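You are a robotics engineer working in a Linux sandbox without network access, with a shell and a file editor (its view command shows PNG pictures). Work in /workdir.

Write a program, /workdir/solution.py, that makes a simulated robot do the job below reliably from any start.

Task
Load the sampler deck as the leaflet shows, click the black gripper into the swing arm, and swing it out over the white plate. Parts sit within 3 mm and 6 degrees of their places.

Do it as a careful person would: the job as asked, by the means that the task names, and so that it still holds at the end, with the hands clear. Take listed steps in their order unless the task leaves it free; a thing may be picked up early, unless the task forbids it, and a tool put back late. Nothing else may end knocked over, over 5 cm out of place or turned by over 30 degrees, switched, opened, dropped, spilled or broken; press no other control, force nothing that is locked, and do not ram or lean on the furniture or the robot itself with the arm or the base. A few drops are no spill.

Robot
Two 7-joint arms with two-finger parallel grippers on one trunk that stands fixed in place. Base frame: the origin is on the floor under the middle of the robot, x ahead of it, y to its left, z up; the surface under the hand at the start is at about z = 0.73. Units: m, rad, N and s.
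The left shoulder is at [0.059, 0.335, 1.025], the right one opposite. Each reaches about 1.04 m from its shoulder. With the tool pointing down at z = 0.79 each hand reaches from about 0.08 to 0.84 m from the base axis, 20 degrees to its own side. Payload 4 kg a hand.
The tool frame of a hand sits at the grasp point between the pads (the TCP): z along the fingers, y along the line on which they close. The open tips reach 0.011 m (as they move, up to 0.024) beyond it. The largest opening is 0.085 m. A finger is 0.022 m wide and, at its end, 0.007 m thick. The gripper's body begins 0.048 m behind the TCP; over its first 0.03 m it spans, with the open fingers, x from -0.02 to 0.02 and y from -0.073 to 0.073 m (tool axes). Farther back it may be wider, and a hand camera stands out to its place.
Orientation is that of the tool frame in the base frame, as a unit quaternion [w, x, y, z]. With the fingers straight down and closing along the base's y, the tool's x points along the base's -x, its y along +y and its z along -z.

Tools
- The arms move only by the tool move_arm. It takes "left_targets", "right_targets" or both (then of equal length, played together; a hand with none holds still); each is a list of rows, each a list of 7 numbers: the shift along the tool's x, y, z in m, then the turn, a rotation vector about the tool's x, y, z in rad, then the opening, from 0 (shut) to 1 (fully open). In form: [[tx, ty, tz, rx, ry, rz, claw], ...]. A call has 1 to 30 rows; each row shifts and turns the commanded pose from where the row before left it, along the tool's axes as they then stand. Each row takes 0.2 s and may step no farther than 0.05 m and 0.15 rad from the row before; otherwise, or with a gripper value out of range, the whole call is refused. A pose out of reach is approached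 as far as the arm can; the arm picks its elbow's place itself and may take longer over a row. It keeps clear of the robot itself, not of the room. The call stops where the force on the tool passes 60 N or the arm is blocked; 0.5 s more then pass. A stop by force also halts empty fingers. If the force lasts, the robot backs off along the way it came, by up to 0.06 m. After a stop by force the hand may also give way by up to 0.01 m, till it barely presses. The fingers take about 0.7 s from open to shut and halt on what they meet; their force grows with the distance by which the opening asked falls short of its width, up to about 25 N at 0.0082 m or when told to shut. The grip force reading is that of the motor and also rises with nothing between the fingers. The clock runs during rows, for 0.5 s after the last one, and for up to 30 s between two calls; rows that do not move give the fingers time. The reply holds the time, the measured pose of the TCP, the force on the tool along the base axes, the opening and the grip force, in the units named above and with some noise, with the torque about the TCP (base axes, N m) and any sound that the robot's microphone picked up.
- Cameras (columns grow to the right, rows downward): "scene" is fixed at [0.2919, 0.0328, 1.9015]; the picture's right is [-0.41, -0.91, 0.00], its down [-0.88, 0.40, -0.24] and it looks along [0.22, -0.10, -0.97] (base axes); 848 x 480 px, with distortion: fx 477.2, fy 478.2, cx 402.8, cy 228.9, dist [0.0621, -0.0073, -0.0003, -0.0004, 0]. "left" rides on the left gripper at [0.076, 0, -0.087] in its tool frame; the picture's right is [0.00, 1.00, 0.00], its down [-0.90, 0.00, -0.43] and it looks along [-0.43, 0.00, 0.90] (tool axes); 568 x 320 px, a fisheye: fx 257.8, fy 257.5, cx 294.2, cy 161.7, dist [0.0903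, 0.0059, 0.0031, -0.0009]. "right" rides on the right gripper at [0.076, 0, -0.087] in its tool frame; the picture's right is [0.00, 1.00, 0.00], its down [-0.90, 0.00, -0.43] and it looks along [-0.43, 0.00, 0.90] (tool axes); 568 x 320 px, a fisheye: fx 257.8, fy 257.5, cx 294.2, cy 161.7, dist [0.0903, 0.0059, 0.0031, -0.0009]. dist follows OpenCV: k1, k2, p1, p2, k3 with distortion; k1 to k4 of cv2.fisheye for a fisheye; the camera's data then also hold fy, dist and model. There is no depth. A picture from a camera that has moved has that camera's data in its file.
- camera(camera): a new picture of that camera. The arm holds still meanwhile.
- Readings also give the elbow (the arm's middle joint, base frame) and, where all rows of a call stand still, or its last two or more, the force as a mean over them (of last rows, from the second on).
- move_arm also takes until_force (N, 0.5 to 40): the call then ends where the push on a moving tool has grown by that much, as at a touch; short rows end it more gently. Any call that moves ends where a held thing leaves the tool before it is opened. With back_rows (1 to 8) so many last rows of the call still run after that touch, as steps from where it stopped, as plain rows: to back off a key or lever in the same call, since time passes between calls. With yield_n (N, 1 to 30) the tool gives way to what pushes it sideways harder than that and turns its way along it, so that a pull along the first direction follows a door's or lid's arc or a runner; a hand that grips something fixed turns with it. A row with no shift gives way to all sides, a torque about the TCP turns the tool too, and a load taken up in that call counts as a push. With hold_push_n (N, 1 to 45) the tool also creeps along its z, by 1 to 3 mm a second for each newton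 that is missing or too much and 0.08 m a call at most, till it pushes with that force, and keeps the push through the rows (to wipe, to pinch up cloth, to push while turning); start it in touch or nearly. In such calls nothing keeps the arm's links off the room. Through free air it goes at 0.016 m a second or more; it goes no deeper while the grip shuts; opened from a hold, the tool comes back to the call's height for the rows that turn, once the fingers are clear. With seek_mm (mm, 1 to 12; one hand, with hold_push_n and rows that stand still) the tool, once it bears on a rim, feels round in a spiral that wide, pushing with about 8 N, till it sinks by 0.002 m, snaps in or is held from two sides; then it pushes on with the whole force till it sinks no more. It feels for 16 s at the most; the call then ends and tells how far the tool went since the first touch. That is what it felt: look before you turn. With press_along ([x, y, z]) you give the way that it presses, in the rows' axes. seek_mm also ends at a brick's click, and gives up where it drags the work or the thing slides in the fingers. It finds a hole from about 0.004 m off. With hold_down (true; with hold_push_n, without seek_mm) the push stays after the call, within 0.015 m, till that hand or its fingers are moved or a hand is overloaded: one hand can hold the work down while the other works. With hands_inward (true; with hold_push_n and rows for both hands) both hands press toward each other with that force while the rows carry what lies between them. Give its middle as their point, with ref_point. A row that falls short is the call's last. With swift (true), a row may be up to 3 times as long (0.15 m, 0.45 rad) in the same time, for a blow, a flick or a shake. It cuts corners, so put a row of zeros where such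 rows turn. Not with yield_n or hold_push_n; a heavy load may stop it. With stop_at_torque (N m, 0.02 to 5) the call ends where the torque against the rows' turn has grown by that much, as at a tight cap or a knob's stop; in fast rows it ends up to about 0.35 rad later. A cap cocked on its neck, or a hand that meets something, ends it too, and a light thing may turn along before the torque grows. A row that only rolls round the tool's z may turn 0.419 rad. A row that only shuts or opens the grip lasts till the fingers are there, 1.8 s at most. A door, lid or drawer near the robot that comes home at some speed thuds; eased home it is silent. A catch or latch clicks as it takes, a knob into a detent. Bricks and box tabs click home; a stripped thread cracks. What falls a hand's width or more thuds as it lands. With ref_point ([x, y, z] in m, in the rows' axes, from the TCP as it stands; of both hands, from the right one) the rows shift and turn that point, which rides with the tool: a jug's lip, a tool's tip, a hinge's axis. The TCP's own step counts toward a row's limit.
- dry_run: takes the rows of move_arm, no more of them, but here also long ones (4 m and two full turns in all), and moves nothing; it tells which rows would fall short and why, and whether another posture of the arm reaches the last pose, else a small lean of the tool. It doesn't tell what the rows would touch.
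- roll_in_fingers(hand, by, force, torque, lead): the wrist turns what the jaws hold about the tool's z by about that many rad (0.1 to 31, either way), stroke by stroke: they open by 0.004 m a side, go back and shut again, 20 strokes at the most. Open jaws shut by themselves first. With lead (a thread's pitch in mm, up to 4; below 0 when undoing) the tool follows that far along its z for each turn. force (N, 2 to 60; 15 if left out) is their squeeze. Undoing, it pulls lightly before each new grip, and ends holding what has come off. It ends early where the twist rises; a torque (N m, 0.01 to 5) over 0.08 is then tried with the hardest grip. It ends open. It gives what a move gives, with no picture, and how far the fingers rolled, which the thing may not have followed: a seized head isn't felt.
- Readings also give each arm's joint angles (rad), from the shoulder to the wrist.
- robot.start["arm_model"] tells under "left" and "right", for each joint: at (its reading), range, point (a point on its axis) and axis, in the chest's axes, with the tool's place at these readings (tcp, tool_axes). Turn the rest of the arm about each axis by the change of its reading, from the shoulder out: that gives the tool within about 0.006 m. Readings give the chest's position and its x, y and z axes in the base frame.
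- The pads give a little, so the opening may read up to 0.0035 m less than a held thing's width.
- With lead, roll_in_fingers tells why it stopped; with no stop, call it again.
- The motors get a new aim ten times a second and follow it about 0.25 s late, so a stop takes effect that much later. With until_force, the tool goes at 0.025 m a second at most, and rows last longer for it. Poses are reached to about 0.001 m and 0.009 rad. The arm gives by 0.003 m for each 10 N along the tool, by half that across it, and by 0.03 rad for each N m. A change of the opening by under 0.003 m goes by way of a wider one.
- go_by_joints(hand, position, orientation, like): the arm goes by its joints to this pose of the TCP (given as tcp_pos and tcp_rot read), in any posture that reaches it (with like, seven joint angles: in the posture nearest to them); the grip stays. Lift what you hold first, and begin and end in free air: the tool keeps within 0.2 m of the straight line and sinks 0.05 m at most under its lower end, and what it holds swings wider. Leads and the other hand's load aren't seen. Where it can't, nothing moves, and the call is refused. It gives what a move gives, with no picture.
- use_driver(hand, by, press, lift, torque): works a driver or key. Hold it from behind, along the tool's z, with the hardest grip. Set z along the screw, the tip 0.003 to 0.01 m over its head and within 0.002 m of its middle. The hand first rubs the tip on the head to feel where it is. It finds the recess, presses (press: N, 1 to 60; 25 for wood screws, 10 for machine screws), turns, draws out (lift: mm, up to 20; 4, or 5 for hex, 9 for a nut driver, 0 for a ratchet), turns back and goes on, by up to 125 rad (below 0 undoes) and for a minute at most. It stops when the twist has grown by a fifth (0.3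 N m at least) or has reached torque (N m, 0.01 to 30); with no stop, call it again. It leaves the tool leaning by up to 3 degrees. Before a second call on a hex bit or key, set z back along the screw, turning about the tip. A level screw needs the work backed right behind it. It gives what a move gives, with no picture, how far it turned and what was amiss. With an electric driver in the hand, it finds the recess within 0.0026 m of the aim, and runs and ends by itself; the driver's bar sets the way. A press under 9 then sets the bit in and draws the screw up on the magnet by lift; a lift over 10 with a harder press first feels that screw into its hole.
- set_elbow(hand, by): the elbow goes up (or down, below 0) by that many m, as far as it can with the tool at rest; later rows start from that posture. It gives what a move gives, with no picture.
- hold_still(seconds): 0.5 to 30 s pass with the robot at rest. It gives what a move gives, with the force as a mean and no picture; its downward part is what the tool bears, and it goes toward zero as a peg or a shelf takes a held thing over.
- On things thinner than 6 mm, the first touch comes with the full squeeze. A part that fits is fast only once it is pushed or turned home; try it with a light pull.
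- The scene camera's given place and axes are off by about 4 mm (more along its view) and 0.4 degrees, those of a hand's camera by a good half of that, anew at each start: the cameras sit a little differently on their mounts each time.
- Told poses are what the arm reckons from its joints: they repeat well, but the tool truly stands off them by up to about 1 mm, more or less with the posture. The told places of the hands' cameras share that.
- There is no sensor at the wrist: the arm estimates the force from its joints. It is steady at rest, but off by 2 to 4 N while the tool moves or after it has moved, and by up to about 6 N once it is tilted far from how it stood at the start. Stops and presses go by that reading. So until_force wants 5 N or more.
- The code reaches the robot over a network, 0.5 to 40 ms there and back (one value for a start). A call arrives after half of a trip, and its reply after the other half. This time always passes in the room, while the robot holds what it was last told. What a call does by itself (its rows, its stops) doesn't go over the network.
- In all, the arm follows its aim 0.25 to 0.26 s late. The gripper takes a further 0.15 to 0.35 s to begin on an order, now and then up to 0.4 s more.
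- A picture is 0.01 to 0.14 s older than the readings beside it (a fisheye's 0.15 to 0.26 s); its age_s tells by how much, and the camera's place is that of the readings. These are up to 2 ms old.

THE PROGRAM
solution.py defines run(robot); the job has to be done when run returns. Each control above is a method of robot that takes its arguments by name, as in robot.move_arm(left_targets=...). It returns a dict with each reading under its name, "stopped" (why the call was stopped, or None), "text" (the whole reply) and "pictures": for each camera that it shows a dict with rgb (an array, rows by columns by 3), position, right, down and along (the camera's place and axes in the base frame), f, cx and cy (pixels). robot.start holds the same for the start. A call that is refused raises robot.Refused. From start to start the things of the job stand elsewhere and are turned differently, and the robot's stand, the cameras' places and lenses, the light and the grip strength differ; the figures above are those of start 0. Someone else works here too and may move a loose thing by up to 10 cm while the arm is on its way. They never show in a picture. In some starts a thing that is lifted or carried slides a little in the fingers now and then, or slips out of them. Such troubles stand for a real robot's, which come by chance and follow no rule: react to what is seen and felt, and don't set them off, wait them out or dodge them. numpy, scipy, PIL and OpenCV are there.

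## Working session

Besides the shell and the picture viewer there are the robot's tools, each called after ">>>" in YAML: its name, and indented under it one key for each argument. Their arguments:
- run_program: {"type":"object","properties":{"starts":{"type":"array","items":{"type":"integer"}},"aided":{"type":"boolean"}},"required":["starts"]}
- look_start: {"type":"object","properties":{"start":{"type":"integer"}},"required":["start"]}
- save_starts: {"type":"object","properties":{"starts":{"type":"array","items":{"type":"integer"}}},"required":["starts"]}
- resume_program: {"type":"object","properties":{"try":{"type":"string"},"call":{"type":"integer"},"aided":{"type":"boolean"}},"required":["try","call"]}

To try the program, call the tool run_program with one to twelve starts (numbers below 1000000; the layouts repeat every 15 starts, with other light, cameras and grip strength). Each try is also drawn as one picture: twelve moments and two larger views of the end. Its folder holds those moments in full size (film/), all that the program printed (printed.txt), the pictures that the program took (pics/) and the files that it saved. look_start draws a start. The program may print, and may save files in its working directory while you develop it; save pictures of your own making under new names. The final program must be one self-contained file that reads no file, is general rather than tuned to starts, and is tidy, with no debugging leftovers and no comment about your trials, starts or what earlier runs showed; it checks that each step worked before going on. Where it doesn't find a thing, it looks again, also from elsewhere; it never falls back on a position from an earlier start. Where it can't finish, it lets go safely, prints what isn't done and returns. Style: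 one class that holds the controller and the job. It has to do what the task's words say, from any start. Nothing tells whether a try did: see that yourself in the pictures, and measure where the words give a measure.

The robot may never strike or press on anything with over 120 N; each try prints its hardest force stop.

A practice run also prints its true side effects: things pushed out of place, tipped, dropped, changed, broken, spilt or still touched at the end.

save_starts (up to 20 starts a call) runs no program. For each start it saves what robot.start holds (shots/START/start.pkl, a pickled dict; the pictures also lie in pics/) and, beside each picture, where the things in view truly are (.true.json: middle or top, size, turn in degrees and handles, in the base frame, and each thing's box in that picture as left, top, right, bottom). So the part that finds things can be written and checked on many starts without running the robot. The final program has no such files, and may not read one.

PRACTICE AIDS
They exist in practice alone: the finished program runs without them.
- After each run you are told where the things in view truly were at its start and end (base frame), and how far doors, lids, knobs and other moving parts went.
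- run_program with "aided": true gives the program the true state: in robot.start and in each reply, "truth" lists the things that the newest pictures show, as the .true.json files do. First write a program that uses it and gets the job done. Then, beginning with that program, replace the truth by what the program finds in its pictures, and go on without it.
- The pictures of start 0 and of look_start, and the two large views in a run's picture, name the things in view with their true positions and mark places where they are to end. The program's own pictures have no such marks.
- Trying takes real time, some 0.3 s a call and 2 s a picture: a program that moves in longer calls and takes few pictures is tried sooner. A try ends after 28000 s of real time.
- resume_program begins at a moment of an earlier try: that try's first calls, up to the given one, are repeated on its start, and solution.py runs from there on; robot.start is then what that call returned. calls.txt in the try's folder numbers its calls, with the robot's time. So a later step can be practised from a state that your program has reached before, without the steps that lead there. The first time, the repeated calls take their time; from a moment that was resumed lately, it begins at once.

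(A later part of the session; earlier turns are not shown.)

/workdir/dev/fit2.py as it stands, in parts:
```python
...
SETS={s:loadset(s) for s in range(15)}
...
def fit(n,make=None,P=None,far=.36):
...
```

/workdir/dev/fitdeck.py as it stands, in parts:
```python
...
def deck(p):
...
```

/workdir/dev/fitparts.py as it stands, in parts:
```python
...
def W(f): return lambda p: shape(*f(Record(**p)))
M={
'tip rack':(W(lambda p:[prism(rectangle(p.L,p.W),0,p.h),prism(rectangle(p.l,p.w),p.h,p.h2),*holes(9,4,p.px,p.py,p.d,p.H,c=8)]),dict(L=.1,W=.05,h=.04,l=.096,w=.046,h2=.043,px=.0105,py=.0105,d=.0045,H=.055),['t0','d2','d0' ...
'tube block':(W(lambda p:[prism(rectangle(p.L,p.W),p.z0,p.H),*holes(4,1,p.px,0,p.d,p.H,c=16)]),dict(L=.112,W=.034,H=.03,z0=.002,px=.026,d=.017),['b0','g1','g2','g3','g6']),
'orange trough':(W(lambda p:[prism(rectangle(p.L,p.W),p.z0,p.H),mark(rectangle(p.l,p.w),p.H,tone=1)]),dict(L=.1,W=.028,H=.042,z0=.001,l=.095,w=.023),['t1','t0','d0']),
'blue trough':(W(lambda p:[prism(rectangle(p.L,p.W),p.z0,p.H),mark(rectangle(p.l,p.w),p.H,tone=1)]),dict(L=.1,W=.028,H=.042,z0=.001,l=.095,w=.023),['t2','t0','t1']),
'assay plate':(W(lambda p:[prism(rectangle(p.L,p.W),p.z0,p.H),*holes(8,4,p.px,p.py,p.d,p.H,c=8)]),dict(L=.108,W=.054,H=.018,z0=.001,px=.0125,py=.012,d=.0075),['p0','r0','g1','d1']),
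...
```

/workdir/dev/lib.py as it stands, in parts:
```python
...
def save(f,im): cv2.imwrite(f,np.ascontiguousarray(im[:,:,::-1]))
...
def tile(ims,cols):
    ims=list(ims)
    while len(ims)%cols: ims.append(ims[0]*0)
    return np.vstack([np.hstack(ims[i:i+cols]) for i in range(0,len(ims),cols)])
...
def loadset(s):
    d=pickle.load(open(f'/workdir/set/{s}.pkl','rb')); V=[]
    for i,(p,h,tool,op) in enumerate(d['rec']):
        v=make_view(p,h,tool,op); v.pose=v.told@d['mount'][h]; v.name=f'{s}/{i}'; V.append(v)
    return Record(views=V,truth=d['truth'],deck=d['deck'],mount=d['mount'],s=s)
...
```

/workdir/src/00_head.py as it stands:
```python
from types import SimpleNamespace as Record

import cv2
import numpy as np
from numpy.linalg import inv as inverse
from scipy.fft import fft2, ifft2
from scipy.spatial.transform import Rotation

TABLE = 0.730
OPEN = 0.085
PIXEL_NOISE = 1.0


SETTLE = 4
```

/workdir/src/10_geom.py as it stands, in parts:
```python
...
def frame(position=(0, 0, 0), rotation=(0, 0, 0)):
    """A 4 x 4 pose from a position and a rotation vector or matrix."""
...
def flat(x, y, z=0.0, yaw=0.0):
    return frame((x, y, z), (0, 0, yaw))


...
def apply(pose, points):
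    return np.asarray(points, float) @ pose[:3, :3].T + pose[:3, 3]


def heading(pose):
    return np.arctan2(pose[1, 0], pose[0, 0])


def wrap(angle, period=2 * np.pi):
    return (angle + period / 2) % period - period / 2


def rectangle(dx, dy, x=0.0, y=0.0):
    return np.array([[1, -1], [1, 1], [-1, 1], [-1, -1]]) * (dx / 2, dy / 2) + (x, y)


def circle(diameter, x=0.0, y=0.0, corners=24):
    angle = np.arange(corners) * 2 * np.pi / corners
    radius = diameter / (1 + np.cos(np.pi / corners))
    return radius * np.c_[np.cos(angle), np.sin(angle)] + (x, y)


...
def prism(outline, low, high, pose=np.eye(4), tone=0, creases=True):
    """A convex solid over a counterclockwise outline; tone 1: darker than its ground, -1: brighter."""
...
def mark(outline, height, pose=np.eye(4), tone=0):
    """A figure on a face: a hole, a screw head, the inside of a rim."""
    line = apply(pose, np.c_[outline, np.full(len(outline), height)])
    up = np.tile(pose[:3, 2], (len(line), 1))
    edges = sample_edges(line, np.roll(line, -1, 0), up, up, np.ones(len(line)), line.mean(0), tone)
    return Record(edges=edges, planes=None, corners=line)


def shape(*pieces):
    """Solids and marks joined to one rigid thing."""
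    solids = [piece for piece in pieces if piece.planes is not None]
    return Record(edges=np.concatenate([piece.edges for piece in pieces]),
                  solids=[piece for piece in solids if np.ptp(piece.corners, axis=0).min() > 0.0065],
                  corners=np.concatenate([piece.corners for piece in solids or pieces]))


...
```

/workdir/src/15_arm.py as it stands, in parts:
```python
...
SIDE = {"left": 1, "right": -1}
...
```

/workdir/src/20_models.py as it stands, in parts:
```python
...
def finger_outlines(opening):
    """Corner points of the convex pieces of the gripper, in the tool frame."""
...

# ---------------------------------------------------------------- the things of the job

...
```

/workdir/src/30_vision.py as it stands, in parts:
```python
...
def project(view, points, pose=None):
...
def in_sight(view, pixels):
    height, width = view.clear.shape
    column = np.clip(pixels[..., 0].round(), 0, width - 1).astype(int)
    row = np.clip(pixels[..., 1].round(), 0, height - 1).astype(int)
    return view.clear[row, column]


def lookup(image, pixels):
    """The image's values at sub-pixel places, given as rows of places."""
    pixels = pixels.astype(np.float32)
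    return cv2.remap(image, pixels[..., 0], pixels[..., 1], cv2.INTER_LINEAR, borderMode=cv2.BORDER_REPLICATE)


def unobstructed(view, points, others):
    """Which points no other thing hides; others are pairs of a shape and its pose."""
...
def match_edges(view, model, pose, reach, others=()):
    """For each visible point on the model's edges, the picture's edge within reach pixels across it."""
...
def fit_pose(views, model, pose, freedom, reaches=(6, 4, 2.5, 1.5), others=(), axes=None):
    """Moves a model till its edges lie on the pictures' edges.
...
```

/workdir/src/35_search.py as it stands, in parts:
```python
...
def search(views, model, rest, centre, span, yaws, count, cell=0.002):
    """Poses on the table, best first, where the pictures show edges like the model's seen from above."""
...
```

View /workdir/v/a.png

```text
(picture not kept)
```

```bash
cd /workdir
cd dev; cat > t5.py <<'E'
import fit2
from fit2 import *
tp=fit2.truepose
mk=M['dock'][0]; S=mk(dict(a=.04,a2=.04,b=.018,s0=.07,s1=.095,sl=.025,hl=.012))
for s in (0,1,2):
    d=SETS[s]; c=search(d.views[:17],S,np.eye(4),apply(d.deck,(-.085,-.235,0))[:2],(.06,.06),[0],1,.001)[0]
    f=fit_pose(d.views[:17],S,c.pose,[.01,.01,0,0,0,0]); print((inverse(d.deck)@f.pose)[:2,3],f.agreement)
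o=(inverse(d.deck)@f.pose)[:2,3]
fit2.truepose=lambda n,d: d.deck@flat(*o) if n=='dock' else tp(n,d)
ims=fit('dock',mk,dict(a=.04,a2=.04,b=.018,s0=.07,s1=.095,sl=.025,hl=.012))[:2]
fit2.truepose=lambda n,d: tp(n,d)@flat(.0005,0)
for j1,z0 in((.036,.036),):
  ims+=fit('plate gripper',W(lambda p:[prism(rectangle(p.bx,p.by),p.z0,p.H),prism(rectangle(p.tl-.016,p.tw,(p.tl+.016)/2),p.t0,p.t1),prism(rectangle(p.pw,p.pw,p.pc),p.p0,p.t0),
   prism(rectangle(p.jw,p.jl),p.j0,p.j1),*[prism(rectangle(p.fw,p.ft,0,s*p.fy),0,p.j0) for s in(1,-1)],mark(circle(p.sd,p.sx,0,8),p.H+.0012,tone=-1),mark(circle(p.sd,-p.sx,0,8),p.H+.0012,tone=-1)]),
   dict(bx=.032,by=.032,z0=z0,H=.104,tl=.047,tw=.022,t0=.082,t1=.088,pw=.011,pc=.036,p0=.066,jw=.02,jl=.07,j0=.028,j1=j1,sd=.0065,sx=.009,fw=.014,ft=.004,fy=.033))[:6]
save('/workdir/v/a.png',cv2.resize(tile(ims,4),None,fx=.8,fy=.8,interpolation=cv2.INTER_AREA))
E
time python t5.py
```

```text
[-0.0898 -0.2332] 0.39520589747460183
[-0.0903 -0.2328] 0.40530788913687926
[-0.0904 -0.2337] 0.3305947755668451
dock rms 0.481 13219 {'a': 43.6, 'a2': 43.5, 'b': 17.1, 's0': 67.3, 's1': 90.1, 'sl': 24.2, 'hl': 11.9}
   pose off [ 0.2261 -1.1279] [0.2688 0.2251]
plate gripper rms 0.567 12768 {'bx': 32.7, 'by': 32.5, 'z0': 40.8, 'H': 103.7, 'tl': 46.8, 'tw': 21.8, 't0': 80.7, 't1': 87.5, 'pw': 11.6, 'pc': 36.0, 'p0': 65.1, 'jw': 19.6, 'jl': 69.4, 'j0': 31.8, 'j1': 38.9, 'sd': 7.3, 'sx': 9.0, 'fw': 13.5, 'ft': 3.6, 'fy': 32.0}
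   pose off [0.4981 0.0933] [0.4885 0.6042]
real	0m11.698s
user	0m9.443s
sys	0m1.325s
```

View /workdir/v/a.png

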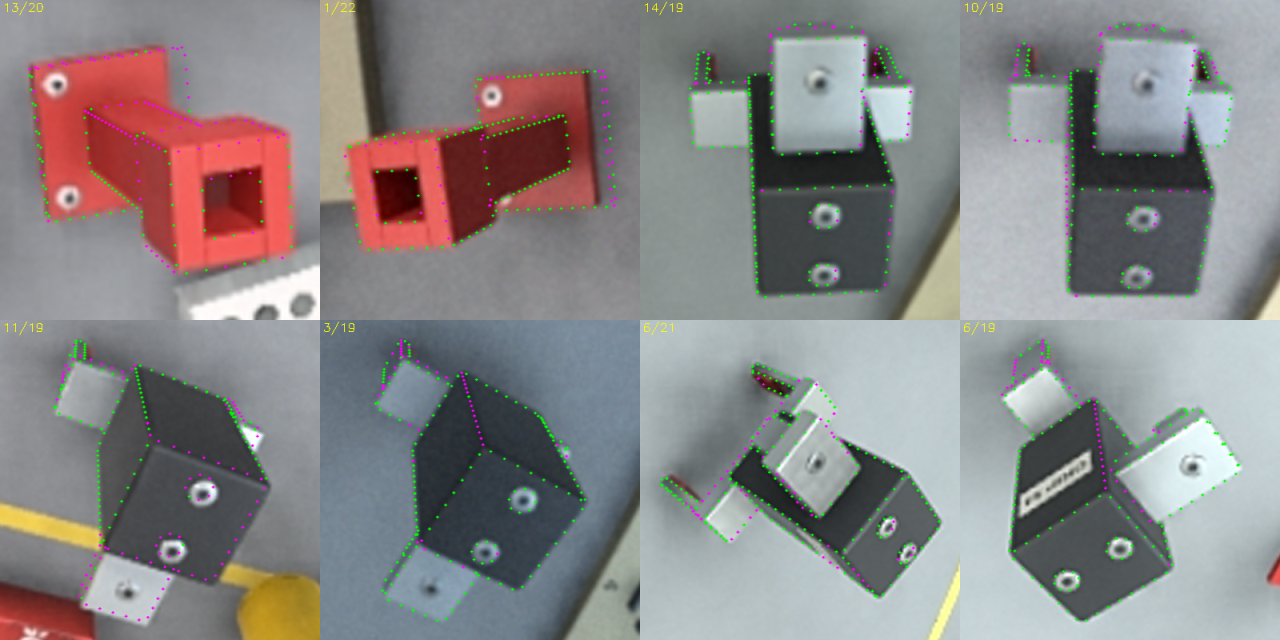

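```bash
cd /workdir; python - <<'E'
s=open('src/20_models.py').read()
s=s[:s.index('# ---------------------------------------------------------------- the things of the job')]
s+='''def hand_points(opening):
    """Points all over the gripper, its camera and the wrist, in the tool frame."""
    def box(xs, half, zs):
        return np.array([(x, y, z) for x in xs for y in (-half, half) for z in zs])

    pieces = finger_outlines(opening) + [box((-0.056, -0.03), 0.016, (-0.078, -0.13)), box((0.063, 0.1), 0.013, (-0.08, -0.12)),
                                         box((0.035, 0.084), 0.045, (-0.123, -0.175))]
    points = [np.linspace(a, b, int(np.linalg.norm(a - b) / 0.009) + 2) for piece in pieces for a, b in combinations(piece, 2)]
    points += [np.c_[circle(0.08 if z > -0.25 else 0.1), np.full(24, z)] for z in np.arange(-0.088, -0.36, -0.016)]
    points = np.concatenate(points)
    return points[np.unique((points / (0.006, 0.004, 0.006)).round(), axis=0, return_index=True)[1]]


# ---------------------------------------------------------------- the things of the job
# Each thing has its origin under its middle and its long side along x. Places are given in the deck's frame.

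DECK_TOP = 0.012
PIVOT = (0.080, -0.115)
SLOT_X = -0.030
SLOTS = {"tip rack": (0.135, 0.100, 0.050), "tube block": (0.066, 0.112, 0.034), "blue trough": (0.010, 0.100, 0.028),
         "orange trough": (-0.042, 0.100, 0.028), "assay plate": (-0.115, 0.108, 0.054)}
RINGS = {"waste cup": (0.072, 0.125, 0.053), "dye vial": (0.072, 0.040, 0.037)}
SOCKET = (0.074, 0, 0.130)
PEG = (0.036, 0, 0.081)


def deck_shape():
    pieces = [prism(rectangle(0.210, 0.350), 0, DECK_TOP)]
    profile = np.array([(0, 0), (0.004, 0), (0.004, 0.0057), (0.002, 0.0057), (0, 0.003)])
    for y, length, width in SLOTS.values():
        for side in (1, -1):
            stops = [(side * (length / 2 + 0.001), 0, np.pi * (side < 0), 0.58 * width)]
            stops += [(end * (length / 2 - 0.012), side * (width / 2 + 0.001), side * np.pi / 2, 0.013) for end in (1, -1)]
            for dx, dy, yaw, span in stops:
                pose = flat(SLOT_X + dx, y + dy, DECK_TOP, yaw) @ frame(rotation=(np.pi / 2, 0, 0))
                pieces.append(prism(profile, -span / 2, span / 2, pose, tone=1, creases=False))
    for x, y, diameter in RINGS.values():
        pieces.append(prism(circle(diameter, x, y), DECK_TOP, DECK_TOP + 0.007, tone=1, creases=False))
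    return shape(*pieces, prism(circle(0.034, *PIVOT), DECK_TOP, 0.106, creases=False))


def holes(columns, rows, pitch_x, pitch_y, diameter, height, corners=8):
    return [mark(circle(diameter, (i - (columns - 1) / 2) * pitch_x, (j - (rows - 1) / 2) * pitch_y, corners), height, tone=1)
            for i in range(columns) for j in range(rows)]


def leaflet_shape(width):
    """A card that leans back, with its foot along y and the wedge under it."""
    across = frame(rotation=(np.pi / 2, 0, 0))
    lean = frame(rotation=(0, np.radians(-58), 0))
    wedge = prism(np.array([(0, 0), (0.193, 0), (0.166, 0.265)]), -width / 2, width / 2, across)
    card = mark(rectangle(0.311, width, 0.1565), 0, lean, tone=-1)
    return Record(edges=card.edges, solids=[wedge], corners=wedge.corners)


def block(x_range, y_range, height):
    middle, size = np.mean([x_range, y_range], 1), np.ptp([x_range, y_range], axis=1)
    return shape(prism(rectangle(*size, *middle), 0, height)), np.eye(4)


DECK = deck_shape()
LEAFLET = leaflet_shape(0.42)
SWING_ARM = shape(prism(circle(0.038), 0.106, 0.134), prism(rectangle(0.044, 0.022, 0.04), 0.109, 0.128, creases=False),
                  prism(rectangle(0.0245, 0.0245, SOCKET[0]), 0.107, SOCKET[2]),
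                  mark(rectangle(0.012, 0.012, SOCKET[0]), SOCKET[2], tone=1))
FIXTURES = [(shape(prism(rectangle(0.044, 0.044), 0, 0.007), prism(rectangle(0.025, 0.025), 0, 0.091)), flat(-0.09, -0.235)),
            block((0.145, 0.185), (0.219, 0.351), 0.024), block((-0.228, -0.142), (0.465, 0.7), 0.12),
            block((-0.14, -0.02), (0.525, 0.7), 0.12), block((-0.1, 0.09), (-0.57, -0.435), 0.03),
            block((-0.08, 0.09), (-0.7, -0.57), 0.08), block((0.39, 0.5), (-0.8, 0.8), 0.3),
            (LEAFLET, flat(0.105, 0.715)), (LEAFLET, flat(0.165, -0.68))]
'''
open('src/20_models.py','w').write(s)
open('src/25_parts.py','w').write('''

def grip(width, middle, floor, turns=(0, 180), cost=0.0):
    """A way to hold a part: across a width, aimed at a height on its axis, with the finger tips kept above a floor."""
    return Record(width=width, middle=middle, floor=floor, turns=np.radians(turns), cost=cost)


def part(pieces, grips, place, turns, hue=None, base="deck"):
    """turns: the angles about its axis that look the same; hue: of its last piece; base: what the place refers to."""
    return Record(model=shape(*pieces), grips=grips, place=place, turns=np.radians(turns), hue=hue, base=base,
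                  round=len(turns) > 2, painted=pieces[-1].corners)


def slot(name):
    return flat(SLOT_X, SLOTS[name][0], DECK_TOP)


def trough(name, hue):
    return part([mark(rectangle(0.094, 0.022), 0.042, tone=1), prism(rectangle(0.0995, 0.028), 0.001, 0.042)],
                [grip(0.028, 0.028, 0.014)], slot(name), (0, 180), hue)


def tube(hole, hue):
    return part([prism(circle(0.0155), 0, 0.054, creases=False), prism(circle(0.018), 0.054, 0.065)],
                [grip(0.018, 0.059, 0.044, ALL_ROUND)], flat(0.027 * hole, 0, 0.005), ALL_ROUND, hue, "tube block")


ALL_ROUND = range(0, 360, 15)
PARTS = {
    "waste cup": part([mark(circle(0.0374), 0.055, tone=1), prism(circle(0.044), 0, 0.055)],
                      [grip(0.044, 0.040, 0.026, ALL_ROUND)], flat(*RINGS["waste cup"][:2], DECK_TOP), ALL_ROUND, 48),
    "dye vial": part([prism(circle(0.021), 0.0485, 0.0615), prism(circle(0.0262), 0, 0.041, creases=False)],
                     [grip(0.026, 0.032, 0.020, ALL_ROUND), grip(0.021, 0.055, 0.043, ALL_ROUND, 0.3)],
                     flat(*RINGS["dye vial"][:2], DECK_TOP), ALL_ROUND, 20),
    "tube block": part([*holes(4, 1, 0.027, 0, 0.0158, 0.030, 16), prism(rectangle(0.112, 0.034), 0.0005, 0.030)],
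                       [grip(0.034, 0.020, 0.008)], slot("tube block"), (0, 180)),
    "blue trough": trough("blue trough", 225),
    "orange trough": trough("orange trough", 25),
    "tip rack": part([*holes(10, 4, 0.009, 0.009, 0.0033, 0.055, 6), prism(rectangle(0.095, 0.045), 0.040, 0.0426),
                      unseen(prism(rectangle(0.087, 0.033), 0.040, 0.0545)), prism(rectangle(0.099, 0.049), 0, 0.040)],
                     [grip(0.050, 0.029, 0.017)], slot("tip rack"), (0, 180)),
    "purple tube": tube(1.5, 275),
    "green tube": tube(0.5, 140),
    "yellow tube": tube(-0.5, 48),
    "red tube": tube(-1.5, 0),
    "assay plate": part([*holes(8, 4, 0.0125, 0.0115, 0.0064, 0.0178), prism(rectangle(0.1083, 0.0543), 0.001, 0.0178)],
                        [grip(0.054, 0.011, 0.0035)], slot("assay plate"), (0, 180)),
    "plate cover": part([prism(rectangle(0.0304, 0.0072), 0.008, 0.0212), prism(rectangle(0.1132, 0.0591), 0, 0.008)],
                        [grip(0.007, 0.016, 0.0105), grip(0.030, 0.016, 0.0105, (90, 270), 0.6)],
                        flat(0, 0, 0.012), (0, 180), base="assay plate"),
    "black gripper": part([*(mark(circle(0.007, x, 0, 8), 0.105, tone=-1) for x in (-0.009, 0.009)),
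                           *(prism(rectangle(0.014, 0.004, 0, y), 0, 0.032) for y in (-0.032, 0.032)),
                           prism(rectangle(0.020, 0.0696), 0.032, 0.0395),
                           prism(rectangle(0.031, 0.022, 0.0315), PEG[2], 0.0877),
                           prism(rectangle(0.0114, 0.0114, PEG[0]), 0.065, PEG[2]), prism(rectangle(0.0324, 0.0324), 0.040, 0.104)],
                          [grip(0.032, 0.084, 0.068), grip(0.032, 0.098, 0.0905, (90, 270), 1.0)],
                          flat(SOCKET[0] + PEG[0], 0, SOCKET[2] - PEG[2], np.pi), (0,), base="swing arm"),
}
''')
s=open('src/10_geom.py').read()
s=s.replace('''def shape(*pieces):''','''def unseen(solid):
    """A solid that takes up room but shows no edges of its own."""
    return Record(edges=solid.edges[:0], planes=solid.planes, corners=solid.corners)


def shape(*pieces):''')
open('src/10_geom.py','w').write(s)
s=open('src/00_head.py').read()
open('src/00_head.py','w').write('from itertools import combinations\n'+s)
E
cat >> dev/lib.py <<'E'
TN=lambda n:{'black gripper':'plate gripper'}.get(n,n.replace(' tube',' cryo tube'))
def tpose(n,T):
    t=T[TN(n)]; a=np.radians(t['yaw'])
    if n=='black gripper': return flat(*t['centre'][:2],TABLE,a)@flat(-.0155,0)
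    return flat(*t['centre'][:2],TABLE,a+np.pi/2)
def perr(n,pose,true):
    e=np.linalg.norm((pose-true)[:2,3])*1000
    a=0 if PARTS[n].round else np.degrees(abs(wrap(heading(pose)-heading(true),2*np.pi/len(PARTS[n].turns))))
    return e,a
E
cd dev; cat > t6.py <<'E'
from lib import *
print(len(hand_points(.085)),len(hand_points(.03)))
R={n:[] for n in PARTS}
for s in range(15):
    d=loadset(s); V=d.views[:16]
    g=apply(d.deck,[(x,y,0) for x in np.arange(-.3,.13,.02) for y in np.arange(-.42,.45,.02) if abs(x)>.12 or abs(y)>.19])
    for h in SIDE:
        c=np.concatenate([lookup(v.image,project(v,g)[None])[0][in_sight(v,project(v,g))] for v in V if v.hand==h])
        w=np.median(c/c.mean(1,keepdims=True),0)
        for n,p in PARTS.items():
            if p.hue is None: continue
            pts=apply(tpose(n,d.truth),p.painted.mean(0)+.6*(p.painted-p.painted.mean(0)))
            for v in V:
                uv=project(v,pts)
                if v.hand==h and in_sight(v,uv).all() and np.linalg.norm(v.pose[:3,3]-pts[0])<.5:
                    c=lookup(v.image,uv[None])/w
                    hsv=cv2.cvtColor(np.float32(c/255),cv2.COLOR_RGB2HSV)[0]; hsv[:,0]=wrap(hsv[:,0]-p.hue,360)
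                    R[n].append(np.median(hsv,0))
        if s<4: print(w)
for n,r in R.items():
    if r: print(n,PARTS[n].hue,len(r),np.percentile(r,[3,20,50,80,97],axis=0).T.round(2).tolist())
E
python t6.py
```

```text
1692 1772
[0.9411 0.9907 1.0684]
[0.9876 0.9902 1.0226]
[0.975  0.9947 1.0308]
[0.9863 0.9958 1.0182]
[0.9331 1.0089 1.0584]
[0.9102 0.9998 1.09  ]
[0.9561 0.9912 1.0529]
[0.8927 1.0045 1.1034]
waste cup 48 54 [[-7.12, -4.68, -3.83, -3.14, -2.27], [0.68, 0.77, 0.81, 0.83, 0.87], [0.34, 0.42, 0.52, 0.69, 0.77]]
dye vial 20 78 [[-29.33, -2.91, -0.28, 2.29, 9.11], [0.04, 0.17, 0.31, 0.42, 0.47], [0.2, 0.25, 0.29, 0.35, 0.49]]
blue trough 225 67 [[-7.12, -3.59, -2.7, -1.12, 0.91], [0.54, 0.61, 0.66, 0.72, 0.75], [0.37, 0.45, 0.57, 0.66, 0.81]]
orange trough 25 59 [[-5.48, -3.51, -1.41, 0.33, 1.93], [0.66, 0.69, 0.77, 0.8, 0.84], [0.37, 0.47, 0.55, 0.66, 0.75]]
purple tube 275 82 [[-8.57, -7.37, -6.02, -4.93, -2.83], [0.4, 0.45, 0.48, 0.52, 0.55], [0.45, 0.58, 0.74, 0.85, 0.97]]
green tube 140 77 [[-6.99, -4.23, -3.16, -1.27, 0.74], [0.39, 0.48, 0.54, 0.57, 0.6], [0.41, 0.54, 0.7, 0.85, 0.94]]
yellow tube 48 83 [[-3.42, -2.59, -0.04, 6.13, 9.4], [0.25, 0.48, 0.66, 0.73, 0.78], [0.67, 0.82, 0.91, 0.99, 1.01]]
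red tube 0 70 [[0.4, 1.53, 2.4, 2.73, 3.24], [0.53, 0.57, 0.62, 0.68, 0.7], [0.58, 0.69, 0.83, 0.91, 1.03]]
```

```bash
cd /workdir; sed -i 's/ALL_ROUND, 48),$/ALL_ROUND, 44),/; s/trough("blue trough", 225)/trough("blue trough", 222)/; s/trough("orange trough", 25)/trough("orange trough", 24)/; s/tube(1.5, 275)/tube(1.5, 269)/; s/tube(0.5, 140)/tube(0.5, 137)/; s/tube(-1.5, 0)/tube(-1.5, 2)/' src/25_parts.py
cat >> src/35_search.py <<'E'


def white_balance(views, points):
    """The colour cast of a camera, taken from the grey table at the given points."""
    pixels = [project(view, points) for view in views]
    colours = np.concatenate([lookup(view.image, p[None])[0][in_sight(view, p)] for view, p in zip(views, pixels)])
    return np.median(colours / colours.mean(1, keepdims=True), 0)


def colour_share(views, part, pose, others=()):
    """How much of a part's painted piece has the part's hue in the pictures."""
    if part.hue is None:
        return 1.0
    middle = part.painted.mean(0)
    points = apply(pose, middle + 0.6 * (part.painted - middle))
    matches = []
    for view in views:
        pixels = project(view, points)
        colours = np.float32(lookup(view.image, pixels[None]) / view.white / 255)
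        hue, saturation, _ = cv2.cvtColor(colours, cv2.COLOR_RGB2HSV)[0].T
        alike = (np.abs(wrap(hue - part.hue, 360)) < 16) & (saturation > part.saturation)
        matches += list(alike[in_sight(view, pixels) & unobstructed(view, points, others)])
    return float(np.mean(matches)) if matches else 0.0


def nearest_views(views, pose, count=4):
    views = [view for view in views if in_sight(view, project(view, pose[:3, 3] + 0.02 * CORNERS)).any()]
    return sorted(views, key=lambda view: np.linalg.norm(view.pose[:3, 3] - pose[:3, 3]))[:count]


def locate(views, part, centre, span, others, rest=np.eye(4)):
    """The fit of a part that stands on the table within span of the centre, or None."""
    upright = rest[2, 2] > 0.99
    yaws = [0] if part.round and upright else np.radians(np.arange(0, 360 / (len(part.turns) if upright else 1), 4))
    fits = []
    for guess in search(views, part.model, rest, centre, span, yaws, 40):
        near = nearest_views(views, guess.pose)
        if colour_share(near, part, guess.pose, others) > 0.3:
            fit = fit_pose(near, part.model, guess.pose, (0.004, 0.004, 0, 0, 0, 0.05 * (len(yaws) > 1)), (3, 2, 1.5), others)
            fit.merit = fit.agreement * colour_share(near, part, fit.pose, others) ** 0.5 * min(fit.count / 30, 1)
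            fit.score = guess.score
            fits.append(fit)
        if len(fits) == 5:
            break
    return sorted(fits, key=lambda fit: -fit.merit)
E
python - <<'E'
s=open('src/25_parts.py').read()
s=s.replace('''def part(pieces, grips, place, turns, hue=None, base="deck"):''','''def part(pieces, grips, place, turns, hue=None, base="deck", saturation=0.25):''').replace("painted=pieces[-1].corners)","painted=pieces[-1].corners, saturation=saturation)").replace("ALL_ROUND, 20),","ALL_ROUND, 20, saturation=0.12),")
open('src/25_parts.py','w').write(s)
E
echo 'CORNERS = np.array([(x, y, z) for x in (-1, 1) for y in (-1, 1) for z in (0, 2)])' >> src/00_head.py
cat >> dev/lib.py <<'E'
def balance(d):
    g=apply(d.deck,[(x,y,0) for x in np.arange(-.3,.13,.02) for y in np.arange(-.42,.45,.02) if abs(x)>.12 or abs(y)>.19])
    for h in SIDE:
        w=white_balance([v for v in d.views[:16] if v.hand==h],g)
        for v in d.views:
            if v.hand==h: v.white=w
    return d
E
cd dev; cat > t7.py <<'E'
from lib import *
R={n:[] for n in PARTS}
for s in map(int,sys.argv[1:]):
    d=balance(loadset(s)); V=d.views[:16]; t=time.time()
    c=search(V,LEAFLET,np.eye(4),apply(d.deck,(.18,-.05,0))[:2],(.07,.12),np.radians(np.arange(-12,13,1.5)),1,.003)[0]
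    near=[v for v in V if match_edges(v,LEAFLET,c.pose,2)]
    F=[fit_pose(near,LEAFLET,c.pose@flat(0,y),(.005,.02,0,0,0,.02),(9,5,2.5,1.5)) for y in np.arange(-.045,.046,.015)]
    f=max(F,key=lambda f:f.agreement); T=d.truth['deck leaflet']
    out=f"{s} leaf {np.round((apply(f.pose,(.0965,0,0))[:2]-T['centre'][:2])*1000)} {np.degrees(heading(f.pose))-90-T['yaw']:.1f} {f.agreement:.2f}|"
    O=[(m,d.deck@p) for m,p in FIXTURES]+[(LEAFLET,f.pose),(DECK,d.deck),(SWING_ARM,d.deck@flat(*PIVOT,0,-np.pi/2))]
    for n,p in PARTS.items():
        F=locate(V,p,apply(d.deck,(.02,.02,0))[:2],(.38,.52),O)
        E=[perr(n,f.pose,tpose(n,d.truth)) for f in F]
        good=[f for f,e in zip(F,E) if e[0]<3 and e[1]<4]; bad=[f.merit for f,e in zip(F,E) if e[0]>6 or e[1]>8]
        out+=f" {n[:3]}{n.split()[1][:2]} "+(f"{good[0].merit:.2f}" if good else "MISS")+f"/{max(bad,default=0):.2f}"+('!!' if not F or E[0][0]>3 or E[0][1]>4 else '')
    print(out.replace('0.','.'),'%.0fs'%(time.time()-t),flush=True)
E
(python t7.py 0 1 2 3 4 5 6 7 > /tmp/o1 & python t7.py 8 9 10 11 12 13 14 > /tmp/o2; wait); cat /tmp/o1 /tmp/o2
```

```text
0 leaf [ . -1.] -.3 .46| wascu .70/.17 dyevi .48/.38 tubbl .72/.49 blutr .68/.22 oratr .71/.23 tipra .84/.26 purtu .64/.00 gretu .67/.00 yeltu .71/.58 redtu .64/.19 asspl .78/.68 placo .52/.43 blagr .68/.26 18s
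1 leaf [  1. -63.] .4 .38| wascu .83/.17 dyevi .47/.35 tubbl .81/.51 blutr .74/.22 oratr .73/.22 tipra .77/.25 purtu .66/.00 gretu .64/.00 yeltu .69/.51 redtu .73/.33 asspl .86/.73 placo .47/.28 blagr .69/.27 18s
2 leaf [. 2.] -.0 .50| wascu .84/.08 dyevi .54/.36 tubbl .85/.58 blutr .72/.22 oratr .84/.25 tipra .84/.61 purtu .68/.00 gretu .75/.00 yeltu .75/.50 redtu .63/.34 asspl .91/.83 placo .56/.42 blagr .71/.23 19s
3 leaf [  . -82.] -.1 .39| wascu .79/.00 dyevi .42/.33 tubbl .81/.56 blutr .70/.27 oratr .70/.27 tipra .81/.26 purtu .74/.00 gretu .70/.00 yeltu .66/.52 redtu .68/.36 asspl .83/.72 placo .60/.28 blagr .68/.25 18s
4 leaf [. 2.] -.5 .48| wascu .83/.15 dyevi .54/.36 tubbl .82/.54 blutr .62/.26 oratr .67/.23 tipra .65/.23 purtu .65/.00 gretu .59/.00 yeltu .71/.51 redtu .60/.37 asspl .85/.76 placo .55/.49 blagr .68/.20 18s
5 leaf [2. 2.] .5 .51| wascu .80/.18 dyevi .63/.34 tubbl .85/.56 blutr .67/.19 oratr .74/.26 tipra .78/.26 purtu .71/.00 gretu .65/.00 yeltu .69/.49 redtu .65/.34 asspl .85/.76 placo .74/.43 blagr .71/.25 20s
6 leaf [ 5. 25.] -.2 .38| wascu .87/.24 dyevi .57/.28 tubbl .85/.55 blutr .71/.00 oratr .76/.26 tipra .79/.26 purtu .68/.00 gretu .71/.00 yeltu .67/.56 redtu .77/.34 asspl .85/.75 placo .63/.41 blagr .75/.27 19s
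7 leaf [1. 1.] -.3 .50| wascu .85/.19 dyevi .61/.35 tubbl .73/.50 blutr .62/.24 oratr .70/.22 tipra .71/.45 purtu .59/.00 gretu .63/.00 yeltu .71/.48 redtu .69/.36 asspl .71/.64 placo .64/.37 blagr .67/.27 19s
8 leaf [  . -38.] .0 .40| wascu .81/.20 dyevi .50/.33 tubbl .75/.51 blutr .59/.16 oratr .57/.23 tipra .64/.29 purtu .65/.00 gretu .69/.00 yeltu .55/.54 redtu .61/.35 asspl .79/.69 placo .61/.33 blagr .71/.26 19s
9 leaf [1. 2.] .3 .50| wascu .82/.20 dyevi .55/.32 tubbl .66/.47 blutr .53/.00 oratr .53/.18 tipra .71/.21 purtu .47/.00 gretu .63/.00 yeltu .53/.49 redtu .65/.36 asspl .88/.79 placo .59/.35 blagr .73/.28 19s
10 leaf [  . -55.] -.0 .39| wascu .83/.20 dyevi .40/.35 tubbl .71/.51 blutr .54/.20 oratr .63/.15 tipra .57/.24 purtu .59/.00 gretu .70/.00 yeltu .67/.53 redtu .73/.37 asspl .81/.71 placo .59/.53 blagr .67/.24 18s
11 leaf [ 1. -.] -.4 .45| wascu .72/.21 dyevi .58/.34 tubbl .66/.51 blutr .53/.19 oratr .67/.28 tipra .75/.22 purtu .55/.00 gretu .65/.00 yeltu .52/.46 redtu .65/.00 asspl .66/.56 placo .73/.47 blagr .65/.21 18s
12 leaf [ 2. -.] .4 .52| wascu .89/.22 dyevi .55/.41 tubbl .86/.59 blutr .73/.21 oratr .73/.22 tipra .82/.58 purtu .66/.00 gretu .67/.00 yeltu .77/.50 redtu .74/.34 asspl .84/.72 placo .71/.45 blagr .72/.17 19s
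13 leaf [ 1. -3.] .4 .46| wascu .79/.19 dyevi .58/.30 tubbl .74/.54 blutr .51/.19 oratr .54/.24 tipra .47/.22 purtu .55/.00 gretu .47/.00 yeltu .50/.52!! redtu .50/.36 asspl .79/.72 placo .61/.30 blagr .70/.21 18s
14 leaf [  . -34.] -.1 .40| wascu .83/.17 dyevi .51/.35 tubbl .80/.55 blutr .60/.29 oratr .68/.27 tipra .80/.30 purtu .68/.00 gretu .66/.00 yeltu .63/.48 redtu .67/.36 asspl .82/.72 placo .58/.42 blagr .59/.26 18s
```

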